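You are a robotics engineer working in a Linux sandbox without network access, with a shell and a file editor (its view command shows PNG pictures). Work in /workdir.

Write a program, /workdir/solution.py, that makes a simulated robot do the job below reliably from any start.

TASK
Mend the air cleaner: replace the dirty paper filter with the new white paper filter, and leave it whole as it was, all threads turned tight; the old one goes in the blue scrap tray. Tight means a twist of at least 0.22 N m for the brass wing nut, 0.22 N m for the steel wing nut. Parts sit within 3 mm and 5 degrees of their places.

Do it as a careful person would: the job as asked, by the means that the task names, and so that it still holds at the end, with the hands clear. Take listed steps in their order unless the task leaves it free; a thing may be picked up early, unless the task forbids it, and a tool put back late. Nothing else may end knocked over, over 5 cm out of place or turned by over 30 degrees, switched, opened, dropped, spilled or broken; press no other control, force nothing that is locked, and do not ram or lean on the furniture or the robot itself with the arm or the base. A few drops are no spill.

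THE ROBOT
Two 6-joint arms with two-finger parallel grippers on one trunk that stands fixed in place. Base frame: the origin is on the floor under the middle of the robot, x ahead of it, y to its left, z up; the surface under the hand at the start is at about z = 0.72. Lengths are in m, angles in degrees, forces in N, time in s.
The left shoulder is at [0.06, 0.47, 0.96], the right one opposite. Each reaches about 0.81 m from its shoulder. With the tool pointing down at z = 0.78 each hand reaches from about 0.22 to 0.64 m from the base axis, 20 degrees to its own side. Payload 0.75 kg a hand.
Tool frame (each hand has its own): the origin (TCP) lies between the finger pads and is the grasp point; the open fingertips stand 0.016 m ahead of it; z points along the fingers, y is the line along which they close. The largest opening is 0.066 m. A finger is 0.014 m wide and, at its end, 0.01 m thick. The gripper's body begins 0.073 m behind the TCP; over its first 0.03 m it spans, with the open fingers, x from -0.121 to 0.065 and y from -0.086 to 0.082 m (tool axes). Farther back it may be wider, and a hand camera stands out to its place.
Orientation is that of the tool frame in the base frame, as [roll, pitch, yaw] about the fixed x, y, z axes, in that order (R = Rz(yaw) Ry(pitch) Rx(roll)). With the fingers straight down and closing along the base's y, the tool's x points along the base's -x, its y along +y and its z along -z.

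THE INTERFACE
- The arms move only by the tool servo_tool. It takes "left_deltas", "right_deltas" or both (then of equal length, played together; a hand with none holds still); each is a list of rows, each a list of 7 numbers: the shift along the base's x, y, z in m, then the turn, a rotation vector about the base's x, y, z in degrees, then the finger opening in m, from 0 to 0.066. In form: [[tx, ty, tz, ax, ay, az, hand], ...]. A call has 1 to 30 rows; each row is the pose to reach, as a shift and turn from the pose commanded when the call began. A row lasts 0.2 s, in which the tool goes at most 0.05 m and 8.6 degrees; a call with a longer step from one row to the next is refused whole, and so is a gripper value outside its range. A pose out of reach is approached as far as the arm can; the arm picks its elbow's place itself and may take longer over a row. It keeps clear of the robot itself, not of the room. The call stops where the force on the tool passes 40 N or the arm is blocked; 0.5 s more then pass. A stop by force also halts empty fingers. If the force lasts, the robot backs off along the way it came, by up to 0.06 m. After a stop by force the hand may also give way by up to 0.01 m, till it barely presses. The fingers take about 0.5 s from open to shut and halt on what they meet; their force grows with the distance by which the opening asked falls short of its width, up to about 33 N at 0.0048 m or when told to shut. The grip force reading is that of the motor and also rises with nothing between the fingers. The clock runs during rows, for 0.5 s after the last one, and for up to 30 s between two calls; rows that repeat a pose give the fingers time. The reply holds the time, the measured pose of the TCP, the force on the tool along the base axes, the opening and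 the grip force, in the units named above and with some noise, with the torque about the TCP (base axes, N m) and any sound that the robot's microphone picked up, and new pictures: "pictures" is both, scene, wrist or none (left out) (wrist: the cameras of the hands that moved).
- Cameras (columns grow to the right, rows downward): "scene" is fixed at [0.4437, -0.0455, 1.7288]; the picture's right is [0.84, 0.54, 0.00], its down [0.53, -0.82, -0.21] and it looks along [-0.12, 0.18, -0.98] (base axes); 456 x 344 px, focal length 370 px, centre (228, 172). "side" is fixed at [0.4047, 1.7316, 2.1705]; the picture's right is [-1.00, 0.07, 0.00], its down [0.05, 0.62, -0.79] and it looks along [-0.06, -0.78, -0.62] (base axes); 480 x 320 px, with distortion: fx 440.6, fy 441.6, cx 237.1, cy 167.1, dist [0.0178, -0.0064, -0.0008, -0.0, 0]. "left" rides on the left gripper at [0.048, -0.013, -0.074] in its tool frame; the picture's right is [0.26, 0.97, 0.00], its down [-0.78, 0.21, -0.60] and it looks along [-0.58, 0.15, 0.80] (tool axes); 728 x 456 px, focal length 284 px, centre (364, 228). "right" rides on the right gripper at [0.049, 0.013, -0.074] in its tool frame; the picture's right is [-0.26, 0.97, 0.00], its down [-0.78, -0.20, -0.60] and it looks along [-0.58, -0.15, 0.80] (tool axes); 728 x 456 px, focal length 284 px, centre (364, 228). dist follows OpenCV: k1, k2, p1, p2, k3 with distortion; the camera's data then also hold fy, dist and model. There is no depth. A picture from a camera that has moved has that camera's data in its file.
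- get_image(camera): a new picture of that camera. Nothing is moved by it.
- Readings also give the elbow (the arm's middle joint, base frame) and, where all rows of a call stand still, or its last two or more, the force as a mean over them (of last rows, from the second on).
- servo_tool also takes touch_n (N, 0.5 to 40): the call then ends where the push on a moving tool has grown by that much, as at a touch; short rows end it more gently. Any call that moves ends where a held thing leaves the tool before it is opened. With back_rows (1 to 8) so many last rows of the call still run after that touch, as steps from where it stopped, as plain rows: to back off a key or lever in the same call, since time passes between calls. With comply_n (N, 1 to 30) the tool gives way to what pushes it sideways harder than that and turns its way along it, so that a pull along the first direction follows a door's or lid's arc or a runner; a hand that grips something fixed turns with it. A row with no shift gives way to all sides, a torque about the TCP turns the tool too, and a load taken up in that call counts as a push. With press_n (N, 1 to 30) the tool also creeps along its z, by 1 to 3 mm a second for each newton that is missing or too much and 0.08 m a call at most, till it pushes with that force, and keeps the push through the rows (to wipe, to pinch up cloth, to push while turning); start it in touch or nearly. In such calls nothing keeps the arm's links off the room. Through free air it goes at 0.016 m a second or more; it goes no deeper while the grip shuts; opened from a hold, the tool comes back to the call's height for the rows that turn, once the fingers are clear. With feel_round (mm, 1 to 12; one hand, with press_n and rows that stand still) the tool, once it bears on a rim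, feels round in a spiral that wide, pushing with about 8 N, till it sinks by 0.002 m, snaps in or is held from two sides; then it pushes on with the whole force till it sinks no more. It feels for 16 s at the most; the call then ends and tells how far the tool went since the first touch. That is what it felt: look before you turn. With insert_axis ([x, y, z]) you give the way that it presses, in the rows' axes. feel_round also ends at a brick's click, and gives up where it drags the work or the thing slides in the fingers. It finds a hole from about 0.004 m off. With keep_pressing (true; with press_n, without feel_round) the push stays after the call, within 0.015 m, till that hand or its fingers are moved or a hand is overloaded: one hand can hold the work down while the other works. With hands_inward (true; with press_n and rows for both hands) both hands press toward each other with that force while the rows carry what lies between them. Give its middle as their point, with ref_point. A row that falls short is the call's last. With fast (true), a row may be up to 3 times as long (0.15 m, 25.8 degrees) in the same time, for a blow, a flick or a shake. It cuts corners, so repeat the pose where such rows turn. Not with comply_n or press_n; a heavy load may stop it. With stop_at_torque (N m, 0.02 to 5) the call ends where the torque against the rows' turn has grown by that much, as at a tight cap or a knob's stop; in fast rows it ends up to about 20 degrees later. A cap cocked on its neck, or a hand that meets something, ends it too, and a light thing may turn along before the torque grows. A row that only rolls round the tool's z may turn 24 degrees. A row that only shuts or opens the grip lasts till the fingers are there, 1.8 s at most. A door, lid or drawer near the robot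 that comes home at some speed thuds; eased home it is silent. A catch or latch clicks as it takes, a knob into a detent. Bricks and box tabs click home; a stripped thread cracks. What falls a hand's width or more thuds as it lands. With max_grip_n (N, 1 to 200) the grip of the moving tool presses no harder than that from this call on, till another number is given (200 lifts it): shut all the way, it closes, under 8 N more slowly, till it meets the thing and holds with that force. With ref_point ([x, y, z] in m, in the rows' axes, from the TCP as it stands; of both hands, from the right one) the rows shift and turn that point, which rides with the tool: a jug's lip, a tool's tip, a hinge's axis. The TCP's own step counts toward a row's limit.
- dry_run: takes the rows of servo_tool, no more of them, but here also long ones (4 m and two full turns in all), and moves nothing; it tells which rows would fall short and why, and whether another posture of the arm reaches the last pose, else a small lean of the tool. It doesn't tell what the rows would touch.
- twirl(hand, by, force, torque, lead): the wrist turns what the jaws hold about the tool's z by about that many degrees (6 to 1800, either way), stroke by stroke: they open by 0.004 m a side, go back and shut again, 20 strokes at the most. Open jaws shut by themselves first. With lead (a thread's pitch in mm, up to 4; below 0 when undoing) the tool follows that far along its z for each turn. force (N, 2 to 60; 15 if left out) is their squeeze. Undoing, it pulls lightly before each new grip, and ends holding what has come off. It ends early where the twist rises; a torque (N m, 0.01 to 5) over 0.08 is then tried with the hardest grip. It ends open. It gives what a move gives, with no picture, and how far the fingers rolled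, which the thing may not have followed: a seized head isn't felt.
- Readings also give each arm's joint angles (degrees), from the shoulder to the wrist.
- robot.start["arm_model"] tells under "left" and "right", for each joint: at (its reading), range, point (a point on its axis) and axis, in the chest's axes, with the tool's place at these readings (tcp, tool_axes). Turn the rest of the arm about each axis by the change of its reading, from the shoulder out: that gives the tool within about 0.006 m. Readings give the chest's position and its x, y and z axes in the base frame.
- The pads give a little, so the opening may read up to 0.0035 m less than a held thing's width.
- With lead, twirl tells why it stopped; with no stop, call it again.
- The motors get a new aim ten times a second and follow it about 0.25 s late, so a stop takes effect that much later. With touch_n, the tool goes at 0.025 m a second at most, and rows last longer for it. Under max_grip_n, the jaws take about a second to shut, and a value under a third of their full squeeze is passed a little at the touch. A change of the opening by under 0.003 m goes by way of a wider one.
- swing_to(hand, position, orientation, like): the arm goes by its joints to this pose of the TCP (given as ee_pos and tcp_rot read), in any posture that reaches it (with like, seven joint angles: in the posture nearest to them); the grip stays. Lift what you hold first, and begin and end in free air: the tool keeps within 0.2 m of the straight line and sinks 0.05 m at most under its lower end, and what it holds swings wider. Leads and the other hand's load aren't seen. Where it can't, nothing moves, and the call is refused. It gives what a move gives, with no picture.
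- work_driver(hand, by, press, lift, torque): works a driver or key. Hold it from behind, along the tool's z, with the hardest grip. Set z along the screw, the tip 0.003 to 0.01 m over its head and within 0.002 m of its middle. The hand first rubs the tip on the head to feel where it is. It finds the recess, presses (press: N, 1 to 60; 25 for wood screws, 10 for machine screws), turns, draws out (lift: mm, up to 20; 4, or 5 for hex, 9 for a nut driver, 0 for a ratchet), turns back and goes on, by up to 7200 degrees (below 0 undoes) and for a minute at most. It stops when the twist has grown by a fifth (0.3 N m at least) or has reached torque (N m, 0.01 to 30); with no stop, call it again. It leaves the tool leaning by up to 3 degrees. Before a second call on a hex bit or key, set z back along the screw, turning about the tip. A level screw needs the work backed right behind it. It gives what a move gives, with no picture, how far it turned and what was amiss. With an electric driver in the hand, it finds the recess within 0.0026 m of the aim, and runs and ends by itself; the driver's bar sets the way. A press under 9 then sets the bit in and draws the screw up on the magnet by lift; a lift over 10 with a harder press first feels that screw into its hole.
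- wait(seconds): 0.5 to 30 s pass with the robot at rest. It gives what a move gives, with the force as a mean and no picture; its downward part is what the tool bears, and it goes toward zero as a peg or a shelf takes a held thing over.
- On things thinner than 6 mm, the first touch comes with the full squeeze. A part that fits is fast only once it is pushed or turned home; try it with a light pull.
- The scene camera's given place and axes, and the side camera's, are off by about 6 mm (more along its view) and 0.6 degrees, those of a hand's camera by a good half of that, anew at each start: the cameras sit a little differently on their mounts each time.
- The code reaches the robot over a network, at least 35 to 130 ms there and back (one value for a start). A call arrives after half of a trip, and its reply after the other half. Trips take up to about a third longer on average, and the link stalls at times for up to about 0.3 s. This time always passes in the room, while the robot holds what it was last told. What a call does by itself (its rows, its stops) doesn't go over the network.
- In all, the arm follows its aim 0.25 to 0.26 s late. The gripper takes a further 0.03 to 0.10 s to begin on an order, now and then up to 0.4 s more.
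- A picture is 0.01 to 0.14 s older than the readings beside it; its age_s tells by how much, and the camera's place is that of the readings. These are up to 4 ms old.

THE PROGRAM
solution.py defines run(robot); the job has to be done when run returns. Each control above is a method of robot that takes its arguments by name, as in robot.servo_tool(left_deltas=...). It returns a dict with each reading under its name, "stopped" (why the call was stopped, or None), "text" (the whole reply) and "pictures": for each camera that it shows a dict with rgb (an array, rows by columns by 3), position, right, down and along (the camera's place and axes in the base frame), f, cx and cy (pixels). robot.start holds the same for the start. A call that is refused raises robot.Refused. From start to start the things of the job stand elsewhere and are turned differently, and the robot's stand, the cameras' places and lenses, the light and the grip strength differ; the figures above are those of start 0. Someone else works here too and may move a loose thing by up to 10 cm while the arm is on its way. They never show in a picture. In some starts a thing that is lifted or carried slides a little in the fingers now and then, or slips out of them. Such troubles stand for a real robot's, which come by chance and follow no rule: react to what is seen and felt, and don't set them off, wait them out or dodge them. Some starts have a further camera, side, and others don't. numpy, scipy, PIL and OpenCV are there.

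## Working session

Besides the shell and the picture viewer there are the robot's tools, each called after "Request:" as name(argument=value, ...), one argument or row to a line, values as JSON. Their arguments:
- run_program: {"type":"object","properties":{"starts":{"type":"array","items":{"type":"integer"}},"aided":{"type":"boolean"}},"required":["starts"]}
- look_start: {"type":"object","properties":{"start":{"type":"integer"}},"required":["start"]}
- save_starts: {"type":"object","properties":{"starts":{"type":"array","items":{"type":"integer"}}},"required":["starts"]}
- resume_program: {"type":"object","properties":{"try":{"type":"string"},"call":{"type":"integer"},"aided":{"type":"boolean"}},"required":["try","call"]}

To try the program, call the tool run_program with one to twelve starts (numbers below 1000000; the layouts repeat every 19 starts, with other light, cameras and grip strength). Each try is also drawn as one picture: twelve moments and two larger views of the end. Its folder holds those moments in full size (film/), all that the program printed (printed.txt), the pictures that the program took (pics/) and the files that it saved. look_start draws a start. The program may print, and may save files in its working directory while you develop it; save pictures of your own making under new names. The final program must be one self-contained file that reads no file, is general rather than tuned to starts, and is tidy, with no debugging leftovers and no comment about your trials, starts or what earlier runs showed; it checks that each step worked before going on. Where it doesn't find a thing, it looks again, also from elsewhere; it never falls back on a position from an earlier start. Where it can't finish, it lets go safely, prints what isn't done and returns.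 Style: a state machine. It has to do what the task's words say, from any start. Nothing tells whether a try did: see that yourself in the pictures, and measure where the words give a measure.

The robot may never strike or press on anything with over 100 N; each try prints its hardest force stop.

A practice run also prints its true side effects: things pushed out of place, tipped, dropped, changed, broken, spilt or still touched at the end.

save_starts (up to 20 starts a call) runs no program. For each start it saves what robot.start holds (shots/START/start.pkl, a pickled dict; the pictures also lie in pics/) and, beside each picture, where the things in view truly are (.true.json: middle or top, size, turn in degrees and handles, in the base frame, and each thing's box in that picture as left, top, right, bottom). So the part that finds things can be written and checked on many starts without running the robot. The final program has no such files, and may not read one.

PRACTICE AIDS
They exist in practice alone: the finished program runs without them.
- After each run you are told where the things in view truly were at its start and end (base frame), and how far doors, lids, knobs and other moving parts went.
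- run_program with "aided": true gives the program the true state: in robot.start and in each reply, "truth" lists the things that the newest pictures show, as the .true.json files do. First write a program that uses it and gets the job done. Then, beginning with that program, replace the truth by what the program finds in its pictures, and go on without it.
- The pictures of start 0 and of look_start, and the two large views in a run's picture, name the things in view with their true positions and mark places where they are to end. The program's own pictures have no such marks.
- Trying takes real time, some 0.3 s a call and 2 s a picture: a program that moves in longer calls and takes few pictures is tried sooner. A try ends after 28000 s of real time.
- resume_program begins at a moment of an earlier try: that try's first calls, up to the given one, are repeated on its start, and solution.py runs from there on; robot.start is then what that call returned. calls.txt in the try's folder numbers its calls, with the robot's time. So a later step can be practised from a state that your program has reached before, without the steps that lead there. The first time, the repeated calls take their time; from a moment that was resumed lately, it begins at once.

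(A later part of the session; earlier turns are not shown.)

```bash
cd /workdir; cat devh.py t/dev.py mk.sh ed.py tr.sh tq.sh lg.py off.py vv.py; ls runs | tail -20
```

```text
# ======== development harness
import pickle, time, os
np.set_printoptions(precision=4,suppress=True,linewidth=200,legacy='1.25')
LOG=[]; CALL0=[0]
_call=Link.call
def _logged(self,name,**k):
    try: o=_call(self,name,**k)
    except Trouble:
        LOG.append((name,k,None)); raise
    LOG.append((name,k,{a:b for a,b in o.items() if a!='pictures'})); return o
Link.call=_logged
def ncall(): return CALL0[0]+len(LOG)
def extra(o): return ' | '.join(l for l in o['text'].split('\n') if not l.startswith(('left_','right_','time_s','chest','left joints','right joints')))
def show(a,tag=''):
    print(ncall(),tag,a.read('ee_pos'),a.read('tcp_rot'),'F',a.read('contact_force'),'M',a.read('moment'),'w',a.read('width'),a.read('gripper_force'),'j7',a.read('joint angles')[6],extra(a.link.readings))
def perr(P,G): return np.round((P.pos-G.pos)*1000,1),np.round(np.degrees(turn_vector(P.rot@G.rot.T)),1)
def savelog(): pickle.dump(LOG,open('log.pkl','wb'))
Link.__getstate__=lambda s:{'readings':{k:v for k,v in s.readings.items() if k!='pictures'}}
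_G=globals()
def _named(o):
    for n,v in _G.items():
        if v is o and not n.startswith('_'): return n
class _P(pickle.Pickler):
    def persistent_id(s,o):
        if isinstance(o,Enum): return 'State.'+o.name
        if isinstance(o,Thing) or (callable(o) and getattr(o,'__module__','')==_G['__name__'] and hasattr(o,'__name__')): return _named(o)
class _U(pickle.Unpickler):
    def persistent_load(s,n): return eval(n,_G)
def ckpt(name,obj):
    with open(f'ck_{name}.pkl','wb') as f: _P(f).dump((ncall(),obj))
def restore(robot,run,name):
    import glob
    n,obj=_U(open(glob.glob(f'/workdir/runs/{run}*/ck_{name}.pkl')[0],'rb')).load(); CALL0[0]=n
    L=obj['L'] if isinstance(obj,dict) else obj.link
    L.robot=robot; return obj
def truth(L,name):
    for t in L.readings.get('truth',[]):
        if name in t['name']: return t
def ptruth(L,*names):
    for n in names:
        t=truth(L,n)
        if t: print('     truth',t['name'],t.get('centre'),'yaw',t.get('yaw'),'tilt',t.get('tilt'),t.get('size'),t.get('foot_top_z'))
# ---- tracing
_T0=time.time(); _JOB=[None]
import builtins
def print(*a,**k):
    with open('trace.txt','a') as f: builtins.print(*a,file=f)
    if isinstance(a[0],str) and not a[0].startswith((' ','==')): builtins.print(ncall(),*a)
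def _mm(v): return np.round(np.asarray(v)*1000,1)
TN={'steel wing nut':'steel','brass wing nut':'brass','cover':'cover','foam sleeve':'foam','dirty filter':'dirty','new filter':'white'}
def tline(L,names=None):
    b=truth(L,'cleaner base'); out=[]
    for k,n in TN.items():
        t=truth(L,n)
        if t and (names is None or k in names):
            c=np.array(t['centre']); rel=b is not None and np.linalg.norm(c[:2]-b['centre'][:2])<0.03
            out.append(f"{n}{'@' if rel else ' '}{np.round((c[:2]-(b['centre'][:2] if rel else 0))*1000).astype(int)} z{round((t['foot_top_z'][0]-0.72)*1000)} t{t.get('tilt')}"+(f" y{t.get('yaw')}" if 'nut' in k else ''))
    if b and 'truth' in L.readings: out.append(f"base {b['centre'][:2]} y{b['yaw']}")
    return ' | '.join(out)
def _wrap(cls,name,after):
    f=getattr(cls,name)
    def g(self,*a,**k):
        n=ncall(); t=time.process_time()
        try: r=f(self,*a,**k)
        except Trouble:
            after(self,'TROUBLE',n,a,k); raise
        after(self,r,n,a,k); return r
    setattr(cls,name,g)
_fit=fit; _SUP=[]
def fit(*a,**k):
    r=_fit(*a,**k); _SUP.append(round(r[1],2)); return r
def _sups():
    s=list(_SUP); _SUP.clear(); return ' '.join(map(str,s if len(s)<12 else s[:4]+['..',len(s),'..']+s[-5:]))
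_look=Hand.look; _VIEWS=[]
def _look2(self):
    v=_look(self); self._n=ncall(); return v
Hand.look=_look2
def _seth(self,view):
    n=len(_SUP); _sh0(self,view); best=max(_SUP[n:]); _SUP[n:]=[f'H{best}/{len(_SUP)-n}']
_sh0=Hand.see_hold; Hand.see_hold=_seth
def _sep(self,*a):
    n=len(_SUP); r=_sp0(self,*a); best=max(_SUP[n:]); _SUP[n:]=[f'{a[2].name[0]}{best}'+('' if r else '!')]; return r
_sp0=Cleaner.see_part; Cleaner.see_part=_sep
def _rec(h,items): 
    _VIEWS.append((h._n,h.side,h.pose.pos,h.pose.rot,h.mount.pos,h.mount.rot,h.read('width'),items)); pickle.dump(_VIEWS,open('views.pkl','wb'))
def _it(t,P): return (_named(t),P.pos,P.rot)
def _insp(c,r,n,a,k):
    h=a[0]
    print(f" {ncall()} inspect {'ok' if isinstance(r,View) else r} site {_mm(c.pose.pos)} y{c.pose.yaw:.1f} sag {np.degrees(h.sag).round(1)}",' '.join(f"{p.name[:5]}{_mm(c.parts[p].pos)}" for p in c.showing),
      (f"HELD {_mm((c.pose.inverse()@h.held).pos)} tilt {_mm(c.pose.rot.T@h.held.axis*0.0573)[:2]} hold {_mm(h.hold.pos)}" if h.part else ''),_sups())
    if 'truth' in h.link.readings: print('        T',tline(h.link))
    _rec(h,[_it(BASE,c.pose)]+[_it(p,c.place_of(p)) for p in c.showing]+([_it(h.part,h.held)] if h.part else []))
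_wrap(Cleaner,'inspect',_insp)
def _sob(j,r,n,a,k):
    print(f" {ncall()} bench {r if r=='TROUBLE' else (_mm(r.pos),round(r.yaw))}",_sups(),'T',tline(j.link,[j.part.name])); _rec(j.hand,[_it(j.part,j.bench.standing[j.part])])
_wrap(Job,'see_on_bench',_sob)
def _sh(h,r,n,a,k):
    if r=='TROUBLE' or not a[0].screen.pieces:
        print(f" {ncall()} hold {r or ''} {_mm(h.hold.pos)} ax {np.degrees(h.hold.axis[:2]).round(1)} w {h.read('width')}",_sups(),'T',tline(h.link,[h.part.name])); _rec(h,[_it(h.part,h.held)])
_wrap(Hand,'see_hold',_sh)
_wrap(Arm,'trim',lambda s,r,n,a,k: print(f" {ncall()} trim {ncall()-n} rounds left {_mm(s.steps_to(a[0],a[1])[1])}"))
_wrap(Arm,'slide',lambda s,r,n,a,k: print(f" {ncall()} slide {r} off {_mm(s.pose.pos-a[0].pos)} F {s.read('contact_force')}"+(f" h {_JOB[0].height*1000:.1f}" if s.part else '')))
_wrap(Arm,'dip',lambda s,r,n,a,k: print(f" {ncall()} dip F {s.read('contact_force')} h {_JOB[0].height*1000:.1f} at {_mm((_JOB[0].cleaner.pose.inverse()@s.pose).at(a[0]))}"))
_wrap(Arm,'grip',lambda s,r,n,a,k: print(f" {ncall()} grip {a} w {s.read('width')} f {s.read('gripper_force')}"))
_wrap(Job,'turn_to',lambda j,r,n,a,k: print(f" {ncall()} turn {r} roll {j.hand.angles[5]:.1f} tw {j.hand.twist:.2f} w {j.hand.read('width')} at {_mm(j.hand.pose.pos-j.cleaner.pose.pos)} F {j.hand.read('contact_force')}"))
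def _cr(j,r,n,a,k): print(f" {ncall()} creep {r} idle {a[0]:.2f}",[(round(-o[j.hand.side+'_joint angles'][6]*j.hand.outward,1),o[j.hand.side+'_moment'][2]) for _,_,o in LOG[n-CALL0[0]:] if o])
_wrap(Job,'creep',_cr)
_wrap(Cleaner,'bears',lambda s,r,n,a,k: print(f' {ncall()} bears {a[1].name} {r}',_sups()))
_wrap(Job,'seek',lambda s,r,n,a,k: print(f' {ncall()} seek {a[1].name}',r if r=='TROUBLE' else _mm(r.pos),_sups()))
_step=Job.step
def _step2(self):
    _JOB[0]=self; tag=f"{ncall()}_{self.state.name}"
    print(f"== {ncall()} {self.state.name} {self.part.name if self.part else ''} sim {self.link.readings['time_s']:.0f} real {time.time()-_T0:.0f}",flush=True)
    if self.state not in (State.LEAVE,): ckpt(tag,self)
    was=self.state; _step(self)
    if was is State.CHOOSE and self.plan: p=self.plan; print('   plan',p.hand.side,'lean',p.lean,'take',round(wrap(p.take.heading)),p.take.spot,'leave',round(wrap(p.leave.heading)),p.leave.spot)
    savelog()
Job.step=_step2
_ft=find_tray
def find_tray(*a):
    r=_ft(*a); print(f' {ncall()} tray',_mm(a[1].pos),r and _mm(r.pos)); return r
def resume(robot,run,name,stop=None):
    job=restore(robot,run,name)
    while job.state is not State.END and not (stop and stop(job)): job.step()
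#!/bin/bash
# usage: mk.sh tail.py
cd /workdir; cat src/*.py devh.py "$@" > solution.py; python3 -m py_compile solution.py && echo built
def sub(f,a,b,n=1):
    s=open(f).read(); assert s.count(a)>=1,(f,a); open(f,'w').write(s.replace(a,b) if n==0 else s.replace(a,b,n))
def between(f,a,b,new):
    s=open(f).read(); i=s.index(a); k=s.index(b,i) if b else len(s); open(f,'w').write(s[:i]+new+s[k:])
A,B,C,D,F,G,H,I,J=['src/'+n+'.py' for n in 'a_base b_view c_fingers d_things f_arm g_eye h_world i_plan j_job'.split()]
#!/bin/bash
# tr.sh run from to [width]
cd /workdir; awk -v a=${2:-0} -v b=${3:-99999} '{n=($1=="==")?$2:$1; if (n ~ /^[0-9]+$/) cur=n+0; if (cur>=a && cur<=b) print}' runs/$1*/trace.txt | sed 's/  */ /g; s/\[ /[/g; s/ \]/]/g' | cut -c1-${4:-230}
#!/bin/bash
# compact trace: truth lines reduced to the parts on the stud
cd /workdir; ./tr.sh $1 $2 $3 400 | grep -v ' turn False' | python3 -c "
import sys,re
for l in sys.stdin:
    l=l.rstrip()
    if l.startswith(' T '):
        k=[x.strip() for x in l[3:].split('|') if '@' in x]
        if k and '$4'!='n': print('    T',' | '.join(k))
    else: print(re.sub(r'site \[.*?\] y\S+ sag \[.*?\] ','',l).replace('array','')[:200])"
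import pickle,sys,glob,numpy as np
np.set_printoptions(precision=4,suppress=True,linewidth=200)
run=sys.argv[1]; a,b=int(sys.argv[2]),int(sys.argv[3])
d=glob.glob(f'/workdir/runs/{run}*')[0]
L=pickle.load(open(d+'/log.pkl','rb')); off=int(sys.argv[4]) if len(sys.argv)>4 else 0
side='left'
for i,(n,k,o) in enumerate(L,1+off):
    side='right' if 'right_deltas' in k or k.get('hand')=='right' or k.get('camera')=='right' else 'left' if 'left_deltas' in k or k.get('hand')=='left' or k.get('camera')=='left' else side
    if a<=i<=b:
        if o is None: print(i,n,'REFUSED'); continue
        if n=='get_image': print(i,'pic',k['camera']); continue
        rows=k.get(side+'_deltas'); 
        ex=' | '.join(l for l in o['text'].split('\n') if not l.startswith(('left_','right_','time_s','chest','left joints','right joints','truth')))
        print(i,n[:5],side[0],(len(rows),(np.array(rows[-1])*[1e3,1e3,1e3,1,1,1,1e3]).round(1).tolist()) if rows else '',(np.array(o[side+'_ee_pos'])*1000).round(1).tolist(),'F',o[side+'_contact_force'],'M',o[side+'_moment'][2],'w',o[side+'_width'],o[side+'_gripper_force'],'t',o['time_s'],ex[:140] if n!='get_image' else '')
# offline environment: src + harness
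import glob,sys
exec(''.join(open(f).read() for f in sorted(glob.glob('/workdir/src/*.py'))))
exec(open('/workdir/devh.py').read())
class FakeRobot:
    Refused=RuntimeError
    def __init__(s,i): s.start=pickle.load(open(f'/workdir/shots/{i%19}/start.pkl','rb'))
def load(run,name):
    import re
    i=int(re.search(r'start(\d+)',run).group(1))
    n,obj=_U(open(glob.glob(f'/workdir/runs/{run}/ck_{name}.pkl')[0],'rb')).load(); obj.link.robot=FakeRobot(i); return obj
def bench_pic(job,sc=2,marks=()):
    b=job.bench; im=np.zeros((*b.bare.shape,3),np.uint8)
    im[b.heights>0.03]=(200,100,0); im[b.heights>0.05]=(90,90,90); im[b.heights>0.2]=(0,0,200); im[b.bare]=(120,200,230); im[b.bare&(b.heights>0)]=(80,150,170)
    im=cv2.resize(im,None,fx=sc,fy=sc,interpolation=cv2.INTER_NEAREST)
    def px(p): return (int((p[1]-b.YS[0])/b.CELL*sc+sc/2),int((p[0]-b.XS[0])/b.CELL*sc+sc/2))
    cv2.circle(im,px(job.cleaner.pose.pos),int(0.045/b.CELL*sc),(255,255,255),1)
    cv2.polylines(im,[np.array([px(p) for p in job.tray.at(np.c_[oblong(.064,.054),np.zeros(4)])])],True,(0,255,0),1)
    for p,P in b.standing.items(): cv2.circle(im,px(P.pos),int(p.radius/b.CELL*sc),(0,128,255),1)
    for p,r,c in marks: cv2.circle(im,px(p),max(1,int(r/b.CELL*sc)),c,-1 if r<0.004 else 1)
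    return im[::-1,::-1].copy()
# vv.py run calls(comma) cols box scale : overlay of recorded fits
exec(open('/workdir/off.py').read())
import json
from mont import mont
from ov import gam
def picfile(run,n,off=0):
    d=glob.glob(f'/workdir/runs/{run}*')[0]; L=pickle.load(open(d+'/log.pkl','rb'))
    off=pickle.load(open(d+'/views.pkl','rb')) and off
    k=sum(1 for e in L[:n-off] if e[0]=='get_image')
    fs=[f for f in sorted(glob.glob(d+'/pics/*.png')) if not os.path.basename(f).startswith('000')]
    return fs[k-1]
def loadpic(f):
    j=json.load(open(f[:-4]+'.json')); j['rgb']=cv2.imread(f)[:,:,::-1].copy(); return j
def recs(run): return pickle.load(open(glob.glob(f'/workdir/runs/{run}*')[0]+'/views.pkl','rb'))
def getview(run,n,off=0):
    r=[r for r in recs(run) if r[0]==n][-1]; v=View(loadpic(picfile(run,n,off))); v.tool=Pose(r[2],r[3]); v.camera=v.tool@Pose(r[4],r[5]); v.blind=finger_mask(v,v.tool,r[6]); v.width=r[6]
    return v,[(eval(a),Pose(b,c)) for a,b,c in r[7]]
def draw(view,items,box=None,sc=2,g=0.6,dots=True):
    im=gam(view.rgb[:,:,::-1],g).copy()
    x0,y0,x1,y1=box or (0,0,im.shape[1],im.shape[0])
    im=cv2.resize(im[y0:y1,x0:x1],None,fx=sc,fy=sc,interpolation=cv2.INTER_CUBIC)
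    for i,((t,pose),col) in enumerate(zip(items,[(0,0,255),(0,255,0),(255,0,255),(255,255,0),(0,128,255)]*3)):
        v=view
        for k,(t2,p2) in enumerate(items):
            if k!=i: v=v.behind(t2.shape,p2)
        P,_=trace(v,t.shape,pose); U=view.project(P)
        for u in U[view.clear(U)]:
            if dots: cv2.circle(im,(int((u[0]-x0+.5)*sc*16-8),int((u[1]-y0+.5)*sc*16-8)),16,col,-1,cv2.LINE_AA,4)
    return im
if __name__=='__main__':
    run=sys.argv[1]; ns=list(map(int,sys.argv[2].split(','))); cols=int(sys.argv[3])
    box=list(map(int,sys.argv[4].split(','))) if len(sys.argv)>4 and sys.argv[4]!='-' else None; sc=float(sys.argv[5]) if len(sys.argv)>5 else 1
    off=int(sys.argv[6]) if len(sys.argv)>6 else 0
    cv2.imwrite('/workdir/tmp/a.png',mont([draw(*getview(run,n,off),box,sc) for n in ns],cols,[str(n) for n in ns]))
026_start18
026_start2
026_start5
026_start6
026_start9
027_start0
027_start5
027_start6
028_start0
028_start5
028_start6
029_start0
029_start1
029_start14
030_start25
030_start28
030_start32
030_start33
030_start34
030_start36
```

```bash
cd /workdir; ./tq.sh 030_start28 540 640 | head -90; grep -h "slipped\|left the tool" runs/0[2-3]*/printed.txt | sort | uniq -c | sort -rn | head -30
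```

```text
 540 slide True off [-0.4 -0.6 -1.3] F [0.7, -0.1, 5.2] h 153.7
 541 inspect ok new f[0.7 0.4 66.2] brass[-0.1 -0.3 120.8] HELD [0.5 0.3 153.5] tilt [-0. -0.1] hold [-11.2 1. 40.9] H0.94/1 0.93 0.99 n0.87 b0.87
    T brass@[0 0] z126 t0 y-78.0 | foam@[0 -1] z154 t0 | white@[0 -1] z66 t0
 544 slide True off [-0.7 -0.5 -0.6] F [0.6, 0.2, 4.5] h 133.5
 545 inspect ok new f[0.7 0.4 66.2] brass[0. 0.1 125.6] HELD [1.5 0.1 134.] tilt [-0.2 -0.1] hold [-11.2 0.9 40.9] H0.95/1 0.89 0.96 n0.85! b0.84
    T brass@[0 0] z126 t0 y-78.0 | foam@[0 -2] z134 t0 | white@[0 -1] z66 t0
 547 inspect ok new f[0.7 0.4 66.2] brass[0.1 0.2 127.5] HELD [0.9 0.1 130.6] tilt [-0.3 -0.1] hold [-11.1 1. 41.] H0.96/1 0.94 0.98 n0.98! b0.8
    T brass@[0 0] z126 t0 y-78.0 | foam@[0 -1] z130 t1 | white@[0 -1] z66 t0
 557 trim 10 rounds left [1.9 0.7 0.6]
 558 dip F [-2.7, 2.6, 2.6] h 116.5 at [-1.3 -1.2 116.5]
 564 slide True off [0.1 0.5 0.2] F [1.1, -2.0, 5.3] h 80.3
 568 slide False off [-0.2 -0.3 7.5] F [-2.1, 0.8, 11.3] h 70.6
 570 grip (0.066,) w 0.0661 f 0.1
== 571 CHECK foam sleeve sim 997 real 1793
 572 inspect ok new f[0.7 0.3 65.5] brass[0. 0.2 126.4] foam [0.4 1. 69.9] 0.92 0.99 n0.91 b0.82 f0.95
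    T brass@[0 0] z126 t0 y-78.0 | foam@[0 -1] z70 t0 | white@[0 -1] z66 t0
 572 bears foam sleeve True f0.96
== 572 CHOOSE foam sleeve sim 997 real 1801
 plan left lean 20 take 135 [0.5228 0.3009 0.72] leave 112 None
== 572 PICK_UP cover sim 997 real 1801
 574 bench (([536.7, 282.7, 717.8]), 0) 0.79 T cover [538 282] z0 t0 | base [0.406, 0.15] y-90.0
 576 bench (([536.3, 280.3, 718.5]), 0) 0.9 T cover [538 282] z0 t0 | base [0.406, 0.15] y-90.0
 578 bench (([536.2, 279.9, 718.2]), 0) 0.84 T cover [538 282] z0 t0 | base [0.406, 0.15] y-90.0
 579 trim 1 rounds left [0.1 0.4 0.9]
 581 slide True off [-0.6 0.3 -0.3] F [0.9, 0.3, 5.0]
 582 trim 1 rounds left [0.3 0.2 0.5]
 583 grip (0, 200.0) w 0.0389 f 29.7
 586 hold [-34.3 -0.7 101.7] ax [20.2 0.4] w 0.0389 H0.89/1 T cover [536 280] z25 t1 | base [0.406, 0.15] y-90.0
== 586 PUT_ON cover sim 1019 real 1830
PUT_ON: the left arm stopped: stopped in row 7 (left hand): the held thing left the tool; the commanded pose is now the measured one
== 587 RECOVER cover sim 1021 real 1833
 589 grip (0.066,) w 0.0662 f 0.0
== 590 SURVEY cover sim 1025 real 1837
 595 inspect ok cover[0. 0. 66.] 0.68 0.66 0.63 0.53 c0.75!
    T brass@[0 0] z126 t0 y-78.0 | foam@[0 -1] z70 t0 | white@[0 -1] z66 t0
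 595 bears cover False c0.72!
 596 inspect ok new f[-4.7 2.9 65.1] brass[0. 0.2 126.4] foam [-4.8 3.1 70.4] 0.55 0.56 0.6 0.62 n0.88 b0.56! f0.85
    T brass@[0 0] z126 t0 y-78.0 | foam@[0 -1] z70 t0 | white@[0 -1] z66 t0
 601 inspect None cover[0. 0. 66.] 0.54 0.53 0.53 0.65 0.49 0.65 0.51 0.61 0.53
    T brass@[0 0] z126 t0 y-78.0 | foam@[0 -1] z70 t0 | white@[0 -1] z66 t0
 601 bears cover False
 602 inspect ok new f[0.5 0.1 65.7] brass[-0.7 -0.5 126.8] foam [0.4 1. 69.] 0.77 0.77 0.73 0.95 n0.89 b0.91 f0.98
    T brass@[0 0] z126 t0 y-78.0 | foam@[0 -1] z70 t0 | white@[0 -1] z66 t0
 604 seek steel wing nut [525.6 139.3 720.] 0.86
 604 seek cover [196.9 288.4 720.] 0.57 0.52 0.57 0.51 .. 30 .. 0.55 0.5 0.64 0.35 0.47
== 604 CHOOSE cover sim 1050 real 1881
 plan left lean 20 take -3 [0.1969 0.2884 0.72] leave 112 None
== 604 PICK_UP cover sim 1050 real 1881
 606 bench TROUBLE 0.52 0.29 0.49 0.27 0.33 0.23 0.52 0.27 0.54 0.42 0.15 T cover [547 178] z-16 t90 | base [0.406, 0.15] y-90.0
PICK_UP: the cover is not where it was
== 606 RECOVER cover sim 1059 real 1894
 608 grip (0.066,) w 0.0662 f 0.0
== 609 SURVEY cover sim 1067 real 1900
 614 inspect ok new f[1.2 -0.2 67.3] brass[0.5 -0.4 127.6] foam [-0.7 1.6 67.8] 0.89 0.92 n0.93 b0.92 f1.0
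    T brass@[0 0] z126 t0 y-78.0 | foam@[0 -1] z70 t0 | white@[0 -1] z66 t0
 619 inspect ok new f[0.8 0.3 65.8] brass[-0.7 -0.5 128.] foam [-0. 0.6 70.9] 0.86 0.9 n0.88 b0.92 f0.96
    T brass@[0 0] z126 t0 y-78.0 | foam@[0 -1] z70 t0 | white@[0 -1] z66 t0
 621 seek steel wing nut [530. 142.8 720.] 0.87
 621 seek cover [216.9 268.3 720.] 0.59 0.67 0.59 0.68 0.68 0.31
== 621 CHOOSE cover sim 1087 real 1926
 plan left lean 20 take 13 [0.2169 0.2683 0.72] leave 112 None
== 621 PICK_UP cover sim 1087 real 1927
 623 bench TROUBLE 0.43 0.58 0.45 0.5 0.29 0.4 0.43 0.58 0.23 0.11 T cover [547 178] z-16 t90 | base [0.406, 0.15] y-90.0
PICK_UP: the cover is not where it was
== 623 RECOVER cover sim 1091 real 1936
 625 grip (0.066,) w 0.0662 f 0.1
== 626 SURVEY cover sim 1099 real 1943
 631 inspect ok new f[1. 0.2 65.7] brass[0.7 -0.4 126.6] foam [0.3 1.1 68.8] 0.91 0.98 n0.95 b0.9 f0.99
    T brass@[0 0] z126 t0 y-78.0 | foam@[0 -1] z70 t0 | white@[0 -1] z66 t0
 636 inspect ok new f[0.4 0.1 65.9] brass[-0.1 -0.1 126.] foam [0.1 0.8 69.8] 0.88 0.94 n0.89 b0.9 f0.97
    T brass@[0 0] z126 t0 y-78.0 | foam@[0 -1] z70 t0 | white@[0 -1] z66 t0
 638 seek steel wing nut [545.6 153.5 720.] 0.78 0.6 0.54 0.54 0.44 0.62
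 638 seek cover [246.3 302.4 720.] 0.6 0.57 0.61 0.56 0.64 0.57
== 638 CHOOSE cover sim 1120 real 1979
 plan left lean 20 take 83 [0.2463 0.3024 0.72] leave 112 None
== 638 PICK_UP cover sim 1120 real 1980
 640 bench (([239. , 333.3, 710.7]), 0) 0.62 0.5 T cover [547 178] z-16 t90 | base [0.406, 0.15] y-90.0
PICK_UP: the cover has been moved
== 640 RECOVER cover sim 1127 real 1989
      1 824 PUT_ON: the right arm stopped: stopped in row 2 (right hand): the held thing left the tool; the commanded pose is now the measured one
      1 75 SET_DOWN: the steel wing nut has slipped out of the fingers
      1 61 UNSCREW: the steel wing nut has slipped out of the fingers
      1 587 PUT_ON: the left arm stopped: stopped in row 7 (left hand): the held thing left the tool; the commanded pose is now the measured one
      1 542 TIGHTEN: the brass wing nut has slipped out of the fingers
      1 446 TIGHTEN: the brass wing nut has slipped out of the fingers
      1 344 PICK_UP: the left arm stopped: stopped in row 4 (left hand): the held thing left the tool; the commanded pose is now the measured one
      1 275 LIFT_OFF: the left arm stopped: stopped in row 2 (left hand): the held thing left the tool; the commanded pose is now the measured one
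```

```bash
cd /workdir; ./tq.sh 030_start25 50 130 | head -70; python3 lg.py 030_start25 70 78; python3 lg.py 030_start28 580 590
```

```text
== 69 LIFT_OFF steel wing nut sim 184 real 375
 70 inspect ok cover[0.1 -0.3 66.1] HELD [-0.4 0. 174.5] tilt [0.1 -0.2] hold [-0.5 -0. 24.1] H0.88/1 0.9 0.99 c0.9
    T steel@[0 0] z174 t1 y28.0 | cover@[-1 0] z66 t0
 73 slide True off [1.6 1.7 3.1] F [-1.8, -1.6, -5.5] h 196.1
 74 hold [-1.1 -0.1 25.1] ax [-0.4 0.4] w 0.0127 H0.89/1 T steel@[1 2] z196 t0 y28.0 | base [0.405, -0.05] y-90.0
== 74 SET_DOWN steel wing nut sim 188 real 389
SET_DOWN: the steel wing nut has slipped out of the fingers
== 75 RECOVER steel wing nut sim 192 real 395
 77 grip (0.046,) w 0.0457 f 0.1
== 78 SURVEY steel wing nut sim 197 real 401
 83 inspect ok cover[0.6 -0.6 66.3] steel[0. 0. 168.] 0.79 0.79 0.79 0.91 c0.87 s0.22!
    T cover@[-1 0] z66 t0
 83 bears steel wing nut False s0.35!
 84 inspect ok cover[0.1 -0.4 65.7] 0.84 0.93 c0.82
    T cover@[-1 0] z66 t0
 89 inspect ok cover[0.1 -0.3 65.6] steel[0. 0. 168.] 0.79 0.8 0.79 0.95 c0.85 s0.33!
    T cover@[-1 0] z66 t0
 89 bears steel wing nut False s0.42!
 90 inspect ok cover[0.4 -0.3 65.2] 0.88 0.93 c0.84
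    T cover@[-1 0] z66 t0
 92 seek scrap tray [403.9 -245.8 720.] 0.88
 92 seek new filter [356.2 216.6 720.] 0.93
 92 seek steel wing nut [724.8 -370.9 720.] 0.6 0.59 0.7 0.64 0.55 0.46
== 92 CHOOSE steel wing nut sim 223 real 448
 plan right lean 20 take -154 None leave -130 [0.61 -0.155 0.72]
== 92 GRASP cover sim 223 real 449
 96 inspect ok cover[0.3 -0.4 65.8] 0.84 0.97 c0.79
    T cover@[-1 0] z66 t0
 98 inspect ok cover[-0.1 -0.8 65.8] 0.84 1.0 c0.85
    T cover@[-1 0] z66 t0
 100 inspect ok cover[0.1 -0.6 65.9] 0.85 1.0 c0.82
    T cover@[-1 0] z66 t0
 100 trim 0 rounds left [0.1 0.5 0.1]
 102 slide True off [-0.4 -0.2 -1.4] F [-3.2, -4.3, 3.9]
 102 trim 0 rounds left [1.3 0.2 0.2]
 103 grip (0, 200.0) w 0.0385 f 32.3
== 104 LIFT_OFF cover sim 252 real 491
 105 inspect ok dirty[0. 0. 66.] brass[0. 0. 126.] foam [0. 0. 70.] HELD [-0.4 -0.1 65.6] tilt [0.1 0.1] hold [-32.1 -0.5 101.7] H0.83/24 0.98 0.98 d0.0! b0.0! f0.0!
    T cover@[0 0] z66 t0
 124 slide True off [-2. 1. 1.] F [0.4, 0.5, -6.7] h 194.0
 125 hold [-32. -0.3 101.5] ax [19.2 0.2] w 0.0385 H0.95/1 T cover@[-2 2] z195 t0 | base [0.405, -0.05] y-90.0
== 125 SET_DOWN cover sim 286 real 573
 129 hold [-32. -0.3 101.7] ax [19.1 0.2] w 0.0385 H0.9/1 T cover [612 -154] z53 t0 | base [0.405, -0.05] y-90.0
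70 pic right
71 servo r (2, [0.5, 0.5, 0.6, -0.5, 1.0, -0.4, 0.0]) [407.3, -53.5, 924.4] F [-12.2, -13.9, -2.9] M -0.04 w 0.0127 32.0 t 186.5 
72 servo r (2, [0.2, 0.2, 28.5, 1.8, -1.5, 0.0, 0.0]) [409.4, -52.0, 937.4] F [-4.7, -4.8, -5.2] M 0.01 w 0.0127 32.2 t 187.5 
73 servo r (2, [-0.3, -0.3, 6.1, -0.0, -0.0, 0.0, 0.0]) [408.8, -52.7, 941.4] F [-1.8, -1.6, -5.5] M 0.03 w 0.0127 31.9 t 188.5 
74 pic right
75 servo r (14, [129.8, -86.4, -160.6, -1.2, 1.4, 15.0, 0.0]) [533.3, -142.4, 796.5] F [-16.2, -10.6, 2.1] M 0.0 w 0.0028 32.2 t 192.3 
76 servo r (1, [-1.5, -0.5, 5.5, 0.1, -0.1, 0.2, 0.0]) [533.4, -142.5, 796.8] F [-10.9, -5.3, 0.1] M -0.02 w 0.0028 31.7 t 193.2 
77 servo r (2, [0.0, 0.0, 0.0, 0.0, 0.0, 0.0, 46.0]) [533.0, -142.4, 796.8] F [1.3, 0.4, 0.0] M -0.01 w 0.0457 0.1 t 195.2 
78 servo r (6, [1.5, 2.2, 50.1, 1.1, -1.1, -0.3, 46.0]) [533.2, -141.1, 829.1] F [7.4, 4.6, -5.0] M 0.01 w 0.0457 0.1 t 197.0 
580 servo l (2, [-0.4, 0.5, -8.9, 0.2, -0.1, -0.2, 66.0]) [533.3, 282.5, 831.9] F [1.8, -0.4, 4.4] M -0.06 w 0.0661 0.0 t 1013.0 
581 servo l (2, [0.1, -1.1, -7.2, 0.0, -0.0, -0.1, 66.0]) [533.8, 282.3, 825.4] F [0.9, 0.3, 5.0] M -0.06 w 0.0661 0.2 t 1014.0 
582 servo l (2, [1.1, -0.2, 0.3, -0.1, -0.3, 0.1, 66.0]) [533.9, 282.3, 825.3] F [-7.9, 3.1, 5.4] M 0.06 w 0.0661 0.0 t 1015.1 
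583 servo l (2, [0.0, 0.0, 0.0, 0.0, 0.0, 0.0, 0.0]) [534.2, 281.2, 825.5] F [-5.8, 2.3, 6.6] M -0.13 w 0.0389 29.7 t 1016.3 
584 servo l (1, [2.6, -0.6, 10.3, -0.4, -0.9, -0.1, 0.0]) [534.1, 280.6, 825.3] F [4.3, -2.3, 0.6] M -0.04 w 0.0389 29.2 t 1017.1 
585 servo l (4, [1.9, -0.9, 40.8, -0.4, -1.1, -0.1, 0.0]) [532.1, 281.1, 850.5] F [0.3, 0.3, -7.9] M 0.09 w 0.0389 29.8 t 1018.6 
586 pic left
587 servo l (18, [-241.8, -166.0, 170.8, -0.5, -0.3, -23.0, 0.0]) [534.1, 281.1, 982.6] F [0.4, -0.8, 4.2] M -0.07 w 0.0 21.8 t 1021.0 stopped in row 7 (left hand): the held thing left the tool; the commanded pose is now the measured one
588 servo l (1, [1.1, -0.3, 12.6, -0.5, -1.5, 0.0, 0.0]) [534.2, 281.1, 981.7] F [2.4, -0.9, -0.3] M -0.02 w 0.0 22.0 t 1021.8 
589 servo l (2, [0.0, 0.0, 0.0, 0.0, 0.0, 0.0, 66.0]) [534.1, 280.8, 981.9] F [1.8, -0.5, -0.9] M -0.01 w 0.0662 0.0 t 1023.2 
590 servo l (4, [-1.1, -0.3, 29.2, -0.2, -1.4, 0.0, 66.0]) [535.1, 280.7, 999.2] F [1.3, -0.5, -7.2] M 0.03 w 0.0662 0.0 t 1024.7 
```

```bash
cd /workdir; grep -H "slipped\|left the tool" runs/*/printed.txt | cut -c1-170; ls runs; ls runs/030_start28 | head -50; cat runs/030_start28/printed.txt | tail -30
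```

```text
runs/014_start9/printed.txt:17 stroke 4 [0.4063, 0.1511, 0.9106] [-179.4, -1.7, 71.2] F [-0.3, -0.1, 0.5] M [0.15, 0.29, -0.02] w 0.0136 13.8 j7 -65.2 stopped in row 17 (
runs/027_start5/printed.txt:275 LIFT_OFF: the left arm stopped: stopped in row 2 (left hand): the held thing left the tool; the commanded pose is now the measured one
runs/028_start6/printed.txt:344 PICK_UP: the left arm stopped: stopped in row 4 (left hand): the held thing left the tool; the commanded pose is now the measured one
runs/030_start25/printed.txt:75 SET_DOWN: the steel wing nut has slipped out of the fingers
runs/030_start25/printed.txt:446 TIGHTEN: the brass wing nut has slipped out of the fingers
runs/030_start28/printed.txt:587 PUT_ON: the left arm stopped: stopped in row 7 (left hand): the held thing left the tool; the commanded pose is now the measured one
runs/030_start33/printed.txt:542 TIGHTEN: the brass wing nut has slipped out of the fingers
runs/030_start36/printed.txt:61 UNSCREW: the steel wing nut has slipped out of the fingers
runs/030_start36/printed.txt:824 PUT_ON: the right arm stopped: stopped in row 2 (right hand): the held thing left the tool; the commanded pose is now the measured one
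002_start0
003_start0
004_start4
005_start4
006_start4
007_start14
007_start17
007_start4
007_start9
008_start4
009_start4
010_start4
011_start9
012_start9
013_start9
014_start9
015_start9
016_start9
017_start9
018_start9
019_start9
020_start9
021_start9
022_start4
022_start5
022_start9
023_start9
025_start1
026_start0
026_start1
026_start12
026_start13
026_start14
026_start15
026_start17
026_start18
026_start2
026_start5
026_start6
026_start9
027_start0
027_start5
027_start6
028_start0
028_start5
028_start6
029_start0
029_start1
029_start14
030_start25
030_start28
030_start32
030_start33
030_start34
030_start36
calls.txt
ck_0_SURVEY.pkl
ck_102_LIFT_OFF.pkl
ck_123_SET_DOWN.pkl
ck_12_CHOOSE.pkl
ck_12_GRASP.pkl
ck_139_CHOOSE.pkl
ck_139_GRASP.pkl
ck_160_LIFT_OFF.pkl
ck_186_SET_DOWN.pkl
ck_202_CHOOSE.pkl
ck_202_GRASP.pkl
ck_219_UNSCREW.pkl
ck_252_LIFT_OFF.pkl
ck_263_SET_DOWN.pkl
ck_27_UNSCREW.pkl
ck_280_CHOOSE.pkl
ck_280_GRASP.pkl
ck_291_LIFT_OFF.pkl
ck_312_SET_DOWN.pkl
ck_330_CHOOSE.pkl
ck_330_PICK_UP.pkl
ck_346_PUT_ON.pkl
ck_384_CHECK.pkl
ck_385_CHOOSE.pkl
ck_385_PICK_UP.pkl
ck_405_PUT_ON.pkl
ck_425_TIGHTEN.pkl
ck_485_CHECK.pkl
ck_486_CHOOSE.pkl
ck_486_PICK_UP.pkl
ck_493_RECOVER.pkl
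ck_496_SURVEY.pkl
ck_508_CHOOSE.pkl
ck_508_PICK_UP.pkl
ck_529_PUT_ON.pkl
ck_571_CHECK.pkl
ck_572_CHOOSE.pkl
ck_572_PICK_UP.pkl
ck_586_PUT_ON.pkl
ck_587_RECOVER.pkl
ck_590_SURVEY.pkl
ck_604_CHOOSE.pkl
ck_604_PICK_UP.pkl
ck_606_RECOVER.pkl
ck_609_SURVEY.pkl
ck_621_CHOOSE.pkl
ck_621_PICK_UP.pkl
ck_623_RECOVER.pkl
ck_626_SURVEY.pkl
493 PICK_UP: the foam sleeve has been moved
587 PUT_ON: the left arm stopped: stopped in row 7 (left hand): the held thing left the tool; the commanded pose is now the measured one
606 PICK_UP: the cover is not where it was
623 PICK_UP: the cover is not where it was
640 PICK_UP: the cover has been moved
657 PICK_UP: the cover is not where it was
674 PICK_UP: the cover is not where it was
691 PICK_UP: the cover is not where it was
695 not done: cover, steel wing nut
```

```bash
cd /workdir; echo 027_5; ./tq.sh 027_start5 262 290 | head -30; echo 028_6;  ./tq.sh 028_start6 330 365 | head -30; echo 030_36; ./tq.sh 030_start36 800 850 | head -50
```

```text
027_5
 264 slide True off [0.5 0.4 0.5] F [0.2, -0.8, 4.8]
 265 trim 1 rounds left [0.4 0.5 0.5]
 267 grip (0, 16) w 0.044 f 16.5
== 268 LIFT_OFF dirty filter sim 509 real 970
 269 inspect ok HELD [0.3 0.7 65.6] tilt [-0.2 0.1] hold [-19.2 0.1 58.] [0.89, 0.97, 0.98]
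    T dirty@[1 -1] z66 t0
 275 slide TROUBLE off [0.4 -1.1 -86.2] F [-2.1, 4.2, 0.2] h 106.8
LIFT_OFF: the left arm stopped: stopped in row 2 (left hand): the held thing left the tool; the commanded pose is now the measured one
== 275 LEAVE dirty filter sim 516 real 985
not done: dirty filter, new filter, brass wing nut, foam sleeve, cover, steel wing nut
028_6
 331 bench (([395.6, 260.6, 720.6]), 0) 0.93 T white [391 261] z0 t0 | base [0.406, -0.05] y-90.0
 333 bench (([395. , 260.5, 720.6]), 0) 0.91 T white [391 261] z0 t0 | base [0.406, -0.05] y-90.0
 336 trim 3 rounds left [2.1 0.3 0.4]
 339 slide True off [2.3 -1.6 1.2] F [-6.9, 4.3, 4.7]
 341 trim 2 rounds left [0.2 0.4 0.]
 342 grip (0, 16) w 0.0445 f 15.3
PICK_UP: the left arm stopped: stopped in row 4 (left hand): the held thing left the tool; the commanded pose is now the measured one
== 344 RECOVER new filter sim 613 real 1146
 346 grip (0.066,) w 0.066 f 0.0
== 347 SURVEY new filter sim 617 real 1150
 352 inspect None new f[0. 0. 66.] 0.6 0.42 0.44 0.45 0.45 0.33 0.47 0.46 0.48
 352 bears new filter False
 353 inspect ok 0.91 0.92
 358 inspect None new f[0. 0. 66.] 0.56 0.46 0.57 0.39 0.44 0.42 0.48 0.4 0.46
 358 bears new filter False
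 359 inspect ok 0.9 0.9
 361 seek scrap tray TROUBLE 0.3 0.46 0.43 0.25 0.33 0.42 0.38 0.3 0.33 0.24 0.25
SURVEY: the scrap tray is not to be seen
== 361 RECOVER new filter sim 641 real 1197
 363 grip (0.066,) w 0.066 f 0.0
== 364 SURVEY new filter sim 651 real 1206
030_36
 805 trim 10 rounds left [6. 4.3 0.1]
 806 dip F [-2.0, -13.6, 9.5] h 98.1 at [3. 8.9 183.1]
 808 inspect None new f[0.7 -0.6 65.8] brass[-0.6 -0.7 127.] foam [1.4 0. 69.4] HELD [3.7 10.6 98.5] tilt [-0.9 -1.] hold [-23.2 17.4 106.6] H0.97/1 0.46 0.48 0.38 0.0 0.4 0.0 0.4 0.0 0.42
    T brass@[0 0] z126 t0 y-11.0 | cover@[-2 6] z90 t4 | foam@[-2 2] z70 t0 | white@[-1 0] z66 t0
 818 trim 10 rounds left [5.1 8.8 0.]
 819 dip F [-4.3, -22.7, 10.6] h 99.3 at [2.8 7.1 184.3]
 821 inspect None new f[0.7 -0.6 65.8] brass[-0.6 -0.7 127.] foam [1.4 0. 69.4] HELD [3.3 10.5 99.2] tilt [-1. -1.3] hold [-18.6 19. 107.6] H0.95/1 0.26 0.22 0.4 0.0 0.4 0.0 0.44 0.0 0.5
    T brass@[0 0] z126 t0 y-11.0 | cover@[-2 5] z91 t4 | foam@[-2 1] z70 t0 | white@[-1 -1] z66 t0
 824 trim 3 rounds left [4.5 10. 0.1]
PUT_ON: the right arm stopped: stopped in row 2 (right hand): the held thing left the tool; the commanded pose is now the measured one
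== 824 RECOVER cover sim 1276 real 2339
 826 grip (0.066,) w 0.0659 f 0.0
== 827 SURVEY cover sim 1280 real 2343
 832 inspect None cover[0. 0. 66.] 0.38 0.42 0.37 0.39 0.4 0.46 0.38 0.41 0.42
    T cover@[-14 8] z65 t26 | white@[-1 -1] z66 t0
 832 bears cover False
 833 inspect None new f[0.7 -0.6 65.8] brass[-0.6 -0.7 127.] foam [1.4 0. 69.4] 0.42 0.44 0.41 0.52 0.41 0.47 0.33 0.47 0.35
    T cover@[-14 8] z65 t26 | white@[-1 -1] z66 t0
SURVEY: the cleaner is not where it was
== 834 RECOVER cover sim 1288 real 2361
 836 grip (0.066,) w 0.0659 f 0.0
== 837 SURVEY cover sim 1294 real 2364
 841 inspect None cover[0. 0. 66.] 0.39 0.4 0.41 0.44 0.38 0.44 0.37 0.38 0.37
    T cover@[-14 8] z65 t26 | white@[-1 -1] z66 t0
 841 bears cover False
 842 inspect None new f[0.7 -0.6 65.8] brass[-0.6 -0.7 127.] foam [1.4 0. 69.4] 0.41 0.36 0.4 0.53 0.38 0.54 0.31 0.46 0.33
    T cover@[-14 8] z65 t26 | white@[-1 -1] z66 t0
SURVEY: the cleaner is not where it was
== 843 RECOVER cover sim 1300 real 2381
 845 grip (0.066,) w 0.0659 f 0.0
== 846 SURVEY cover sim 1307 real 2384
 850 inspect None cover[0. 0. 66.] 0.43 0.44 0.41 0.41 0.37 0.36 0.35 0.34 0.36
    T cover@[-14 8] z65 t26 | white@[-1 -1] z66 t0
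 850 bears cover False
```

```bash
cd /workdir; ./tr.sh 030_start36 600 700 260 | grep -v "^ T " | head -70
```

```text
 603 slide True off [-0.6 -0.6 -4.7] F [2.6, 1.7, 3.9] h 120.3
 604 inspect ok site [409.5 2. 718.8] y-90.3 sag [-4.2 1.7 0.] new f[-1.1 -0.8 61.4] brass[0. 0.1 126.] foam [-1.7 -1.1 67.5] HELD [8.3 -1.5 119.6] tilt [-2.8 0.4] hold [-32.6 0.5 101.1] H0.94/1 0.33 0.42 0.33 .. 14 .. 0.54 0.62 n0.0! b0.0! f0.0!
 607 slide True off [0.5 -2.8 -5.2] F [2.7, 1.0, 4.8] h 98.7
 608 inspect ok site [407.2 3.2 722.2] y-94.9 sag [-4.4 1.8 0.] new f[-1.1 -0.8 61.4] brass[0. 0.1 126.] foam [-1.7 -1.1 67.5] HELD [5. 2.5 95.2] tilt [-0.7 0.4] hold [-33. 0.1 101.1] H0.94/1 0.5 0.64 0.57 0.64 n0.0! b0.0! f0.0!
 610 inspect ok site [405. 4.9 723.] y-98.2 sag [-4.8 1.9 0.] new f[-1.1 -0.8 61.4] brass[0. 0.1 126.] foam [-1.7 -1.1 67.5] HELD [6.9 5.7 93.7] tilt [-1.2 -0.2] hold [-33.2 0.2 101.] H0.93/1 0.75 0.67 0.67 0.67 n0.0! b0.0! f0.0!
 620 trim 10 rounds left [0.3 4.8 0.9]
 621 dip F [-0.5, -11.3, 10.3] h 93.4 at [2.5 4. 178.3]
 623 inspect None site [405. 4.9 723.] y-98.2 sag [-4.8 1.9 0.] new f[-1.1 -0.8 61.4] brass[0. 0.1 126.] foam [-1.7 -1.1 67.5] HELD [7.7 3. 97.6] tilt [-3.9 -1.] hold [-35.2 6.1 101.6] H0.94/2 0.46 0.46 0.5 0.0 0.53 0.0 0.58 0.0 0.38
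 633 trim 10 rounds left [4.3 4.5 0.1]
 634 dip F [-4.3, -17.0, 5.6] h 91.8 at [1.8 3.2 176.7]
 636 slide False off [11.5 -3.4 15.1] F [3.3, -2.8, 17.3] h 91.3
PUT_ON: the cover does not go down to its seat
== 636 RECOVER cover sim 1050 real 1860
== 636 PUT_ON cover sim 1050 real 1860
 638 inspect None site [405. 4.9 723.] y-98.2 sag [-4.8 1.9 0.] new f[-1.1 -0.8 61.4] brass[0. 0.1 126.] foam [-1.7 -1.1 67.5] HELD [90.6 56.4 208.7] tilt [-2.4 4.8] hold [-44.5 5.7 97.8] H0.91/24 0.36 0.42 0.27 0.48 0.39 0.5 0.44 0.74 0.5
PUT_ON: the cleaner is not where it was
== 639 RECOVER cover sim 1053 real 1899
== 639 SET_DOWN cover sim 1053 real 1899
 641 hold [-44.5 5.6 97.9] ax [26.2 -3.3] w 0.0394 H0.93/2 T cover [551 -220] z52 t3 | base [0.408, -0.001] y60.0
 645 slide True off [-0.2 2. -0.7] F [2.1, 1.4, 3.4] h 8.3
 651 slide False off [1.5 2.4 21.] F [0.1, -0.8, 9.9] h -1.9
 653 grip (0.066,) w 0.0659 f 0.1
 655 bench (array([548.4, -225.4, 713.4]), 0) 0.74 0.25 0.4 T cover [551 -214] z0 t0 | base [0.408, -0.001] y60.0
== 655 CHOOSE cover sim 1084 real 1930
 plan right lean 20 take -179 [0.554 -0.2284 0.72] leave -179 [0.55 -0.23 0.72]
== 655 SURVEY cover sim 1084 real 1930
 660 inspect ok site [409.2 -4.7 721.6] y-100.6 sag [-2.9 0.3 0.] new f[0.6 -0.4 64.8] brass[0.5 -0.1 126.6] foam [0.5 0.4 67.2] 0.69 0.8 0.78 0.76 n0.91 b0.9 f0.97
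 665 inspect ok site [413.4 -1.3 718.6] y-103.0 sag [-2.2 0.4 0.] new f[0.7 -0.6 65.8] brass[-0.6 -0.7 127.] foam [1.4 0. 69.4] 0.81 0.85 n0.93 b0.95 f0.97
 667 seek steel wing nut [519.8 -109.4 720.] 0.95
 667 seek cover [547.4 -220.9 720.] 0.96
== 667 CHOOSE cover sim 1106 real 1963
 plan right lean 20 take -178 [0.5474 -0.2209 0.72] leave -152 None
== 667 PICK_UP cover sim 1106 real 1963
 671 bench (array([547.4, -221.3, 719.7]), 0) 0.9 T cover [551 -214] z0 t0 | base [0.408, -0.001] y60.0
 673 bench (array([548.5, -221.9, 719.7]), 0) 0.88 T cover [551 -214] z0 t0 | base [0.408, -0.001] y60.0
 675 bench (array([549.1, -222.1, 719.3]), 0) 0.91 T cover [551 -214] z0 t0 | base [0.408, -0.001] y60.0
 675 trim 0 rounds left [0.3 0.3 0.8]
 678 slide True off [-0.6 0.9 0.3] F [2.1, 1.0, 4.1]
 688 trim 10 rounds left [0.4 0.7 1.]
 689 grip (0, 200.0) w 0.0389 f 33.6
 692 hold [-33.1 2.6 101.3] ax [18.9 -1.5] w 0.0389 H0.93/1 T cover [547 -212] z25 t1 | base [0.408, -0.001] y60.0
== 692 PUT_ON cover sim 1137 real 2007
 694 inspect ok site [407.8 -4.8 716.] y-101.9 sag [-3.2 0.3 0.] new f[0.7 -0.6 65.8] brass[-0.6 -0.7 127.] foam [1.4 0. 69.4] HELD [77.9 73. 209.5] tilt [0.2 -0.] hold [-33. 2.5 101.3] H0.97/1 0.62 0.71 0.65 0.76 n0.78! b0.0! f1.0!
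 696 inspect None site [407.8 -4.8 716.] y-101.9 sag [-3.2 0.3 0.] new f[0.7 -0.6 65.8] brass[-0.6 -0.7 127.] foam [1.4 0. 69.4] HELD [3.5 -0.8 201.9] tilt [-0.6 0.3] hold [-33.1 2.5 101.4] H0.96/1 0.0 0.0 0.0 0.0 0.5 0.0 0.44 0.0 0.38
```

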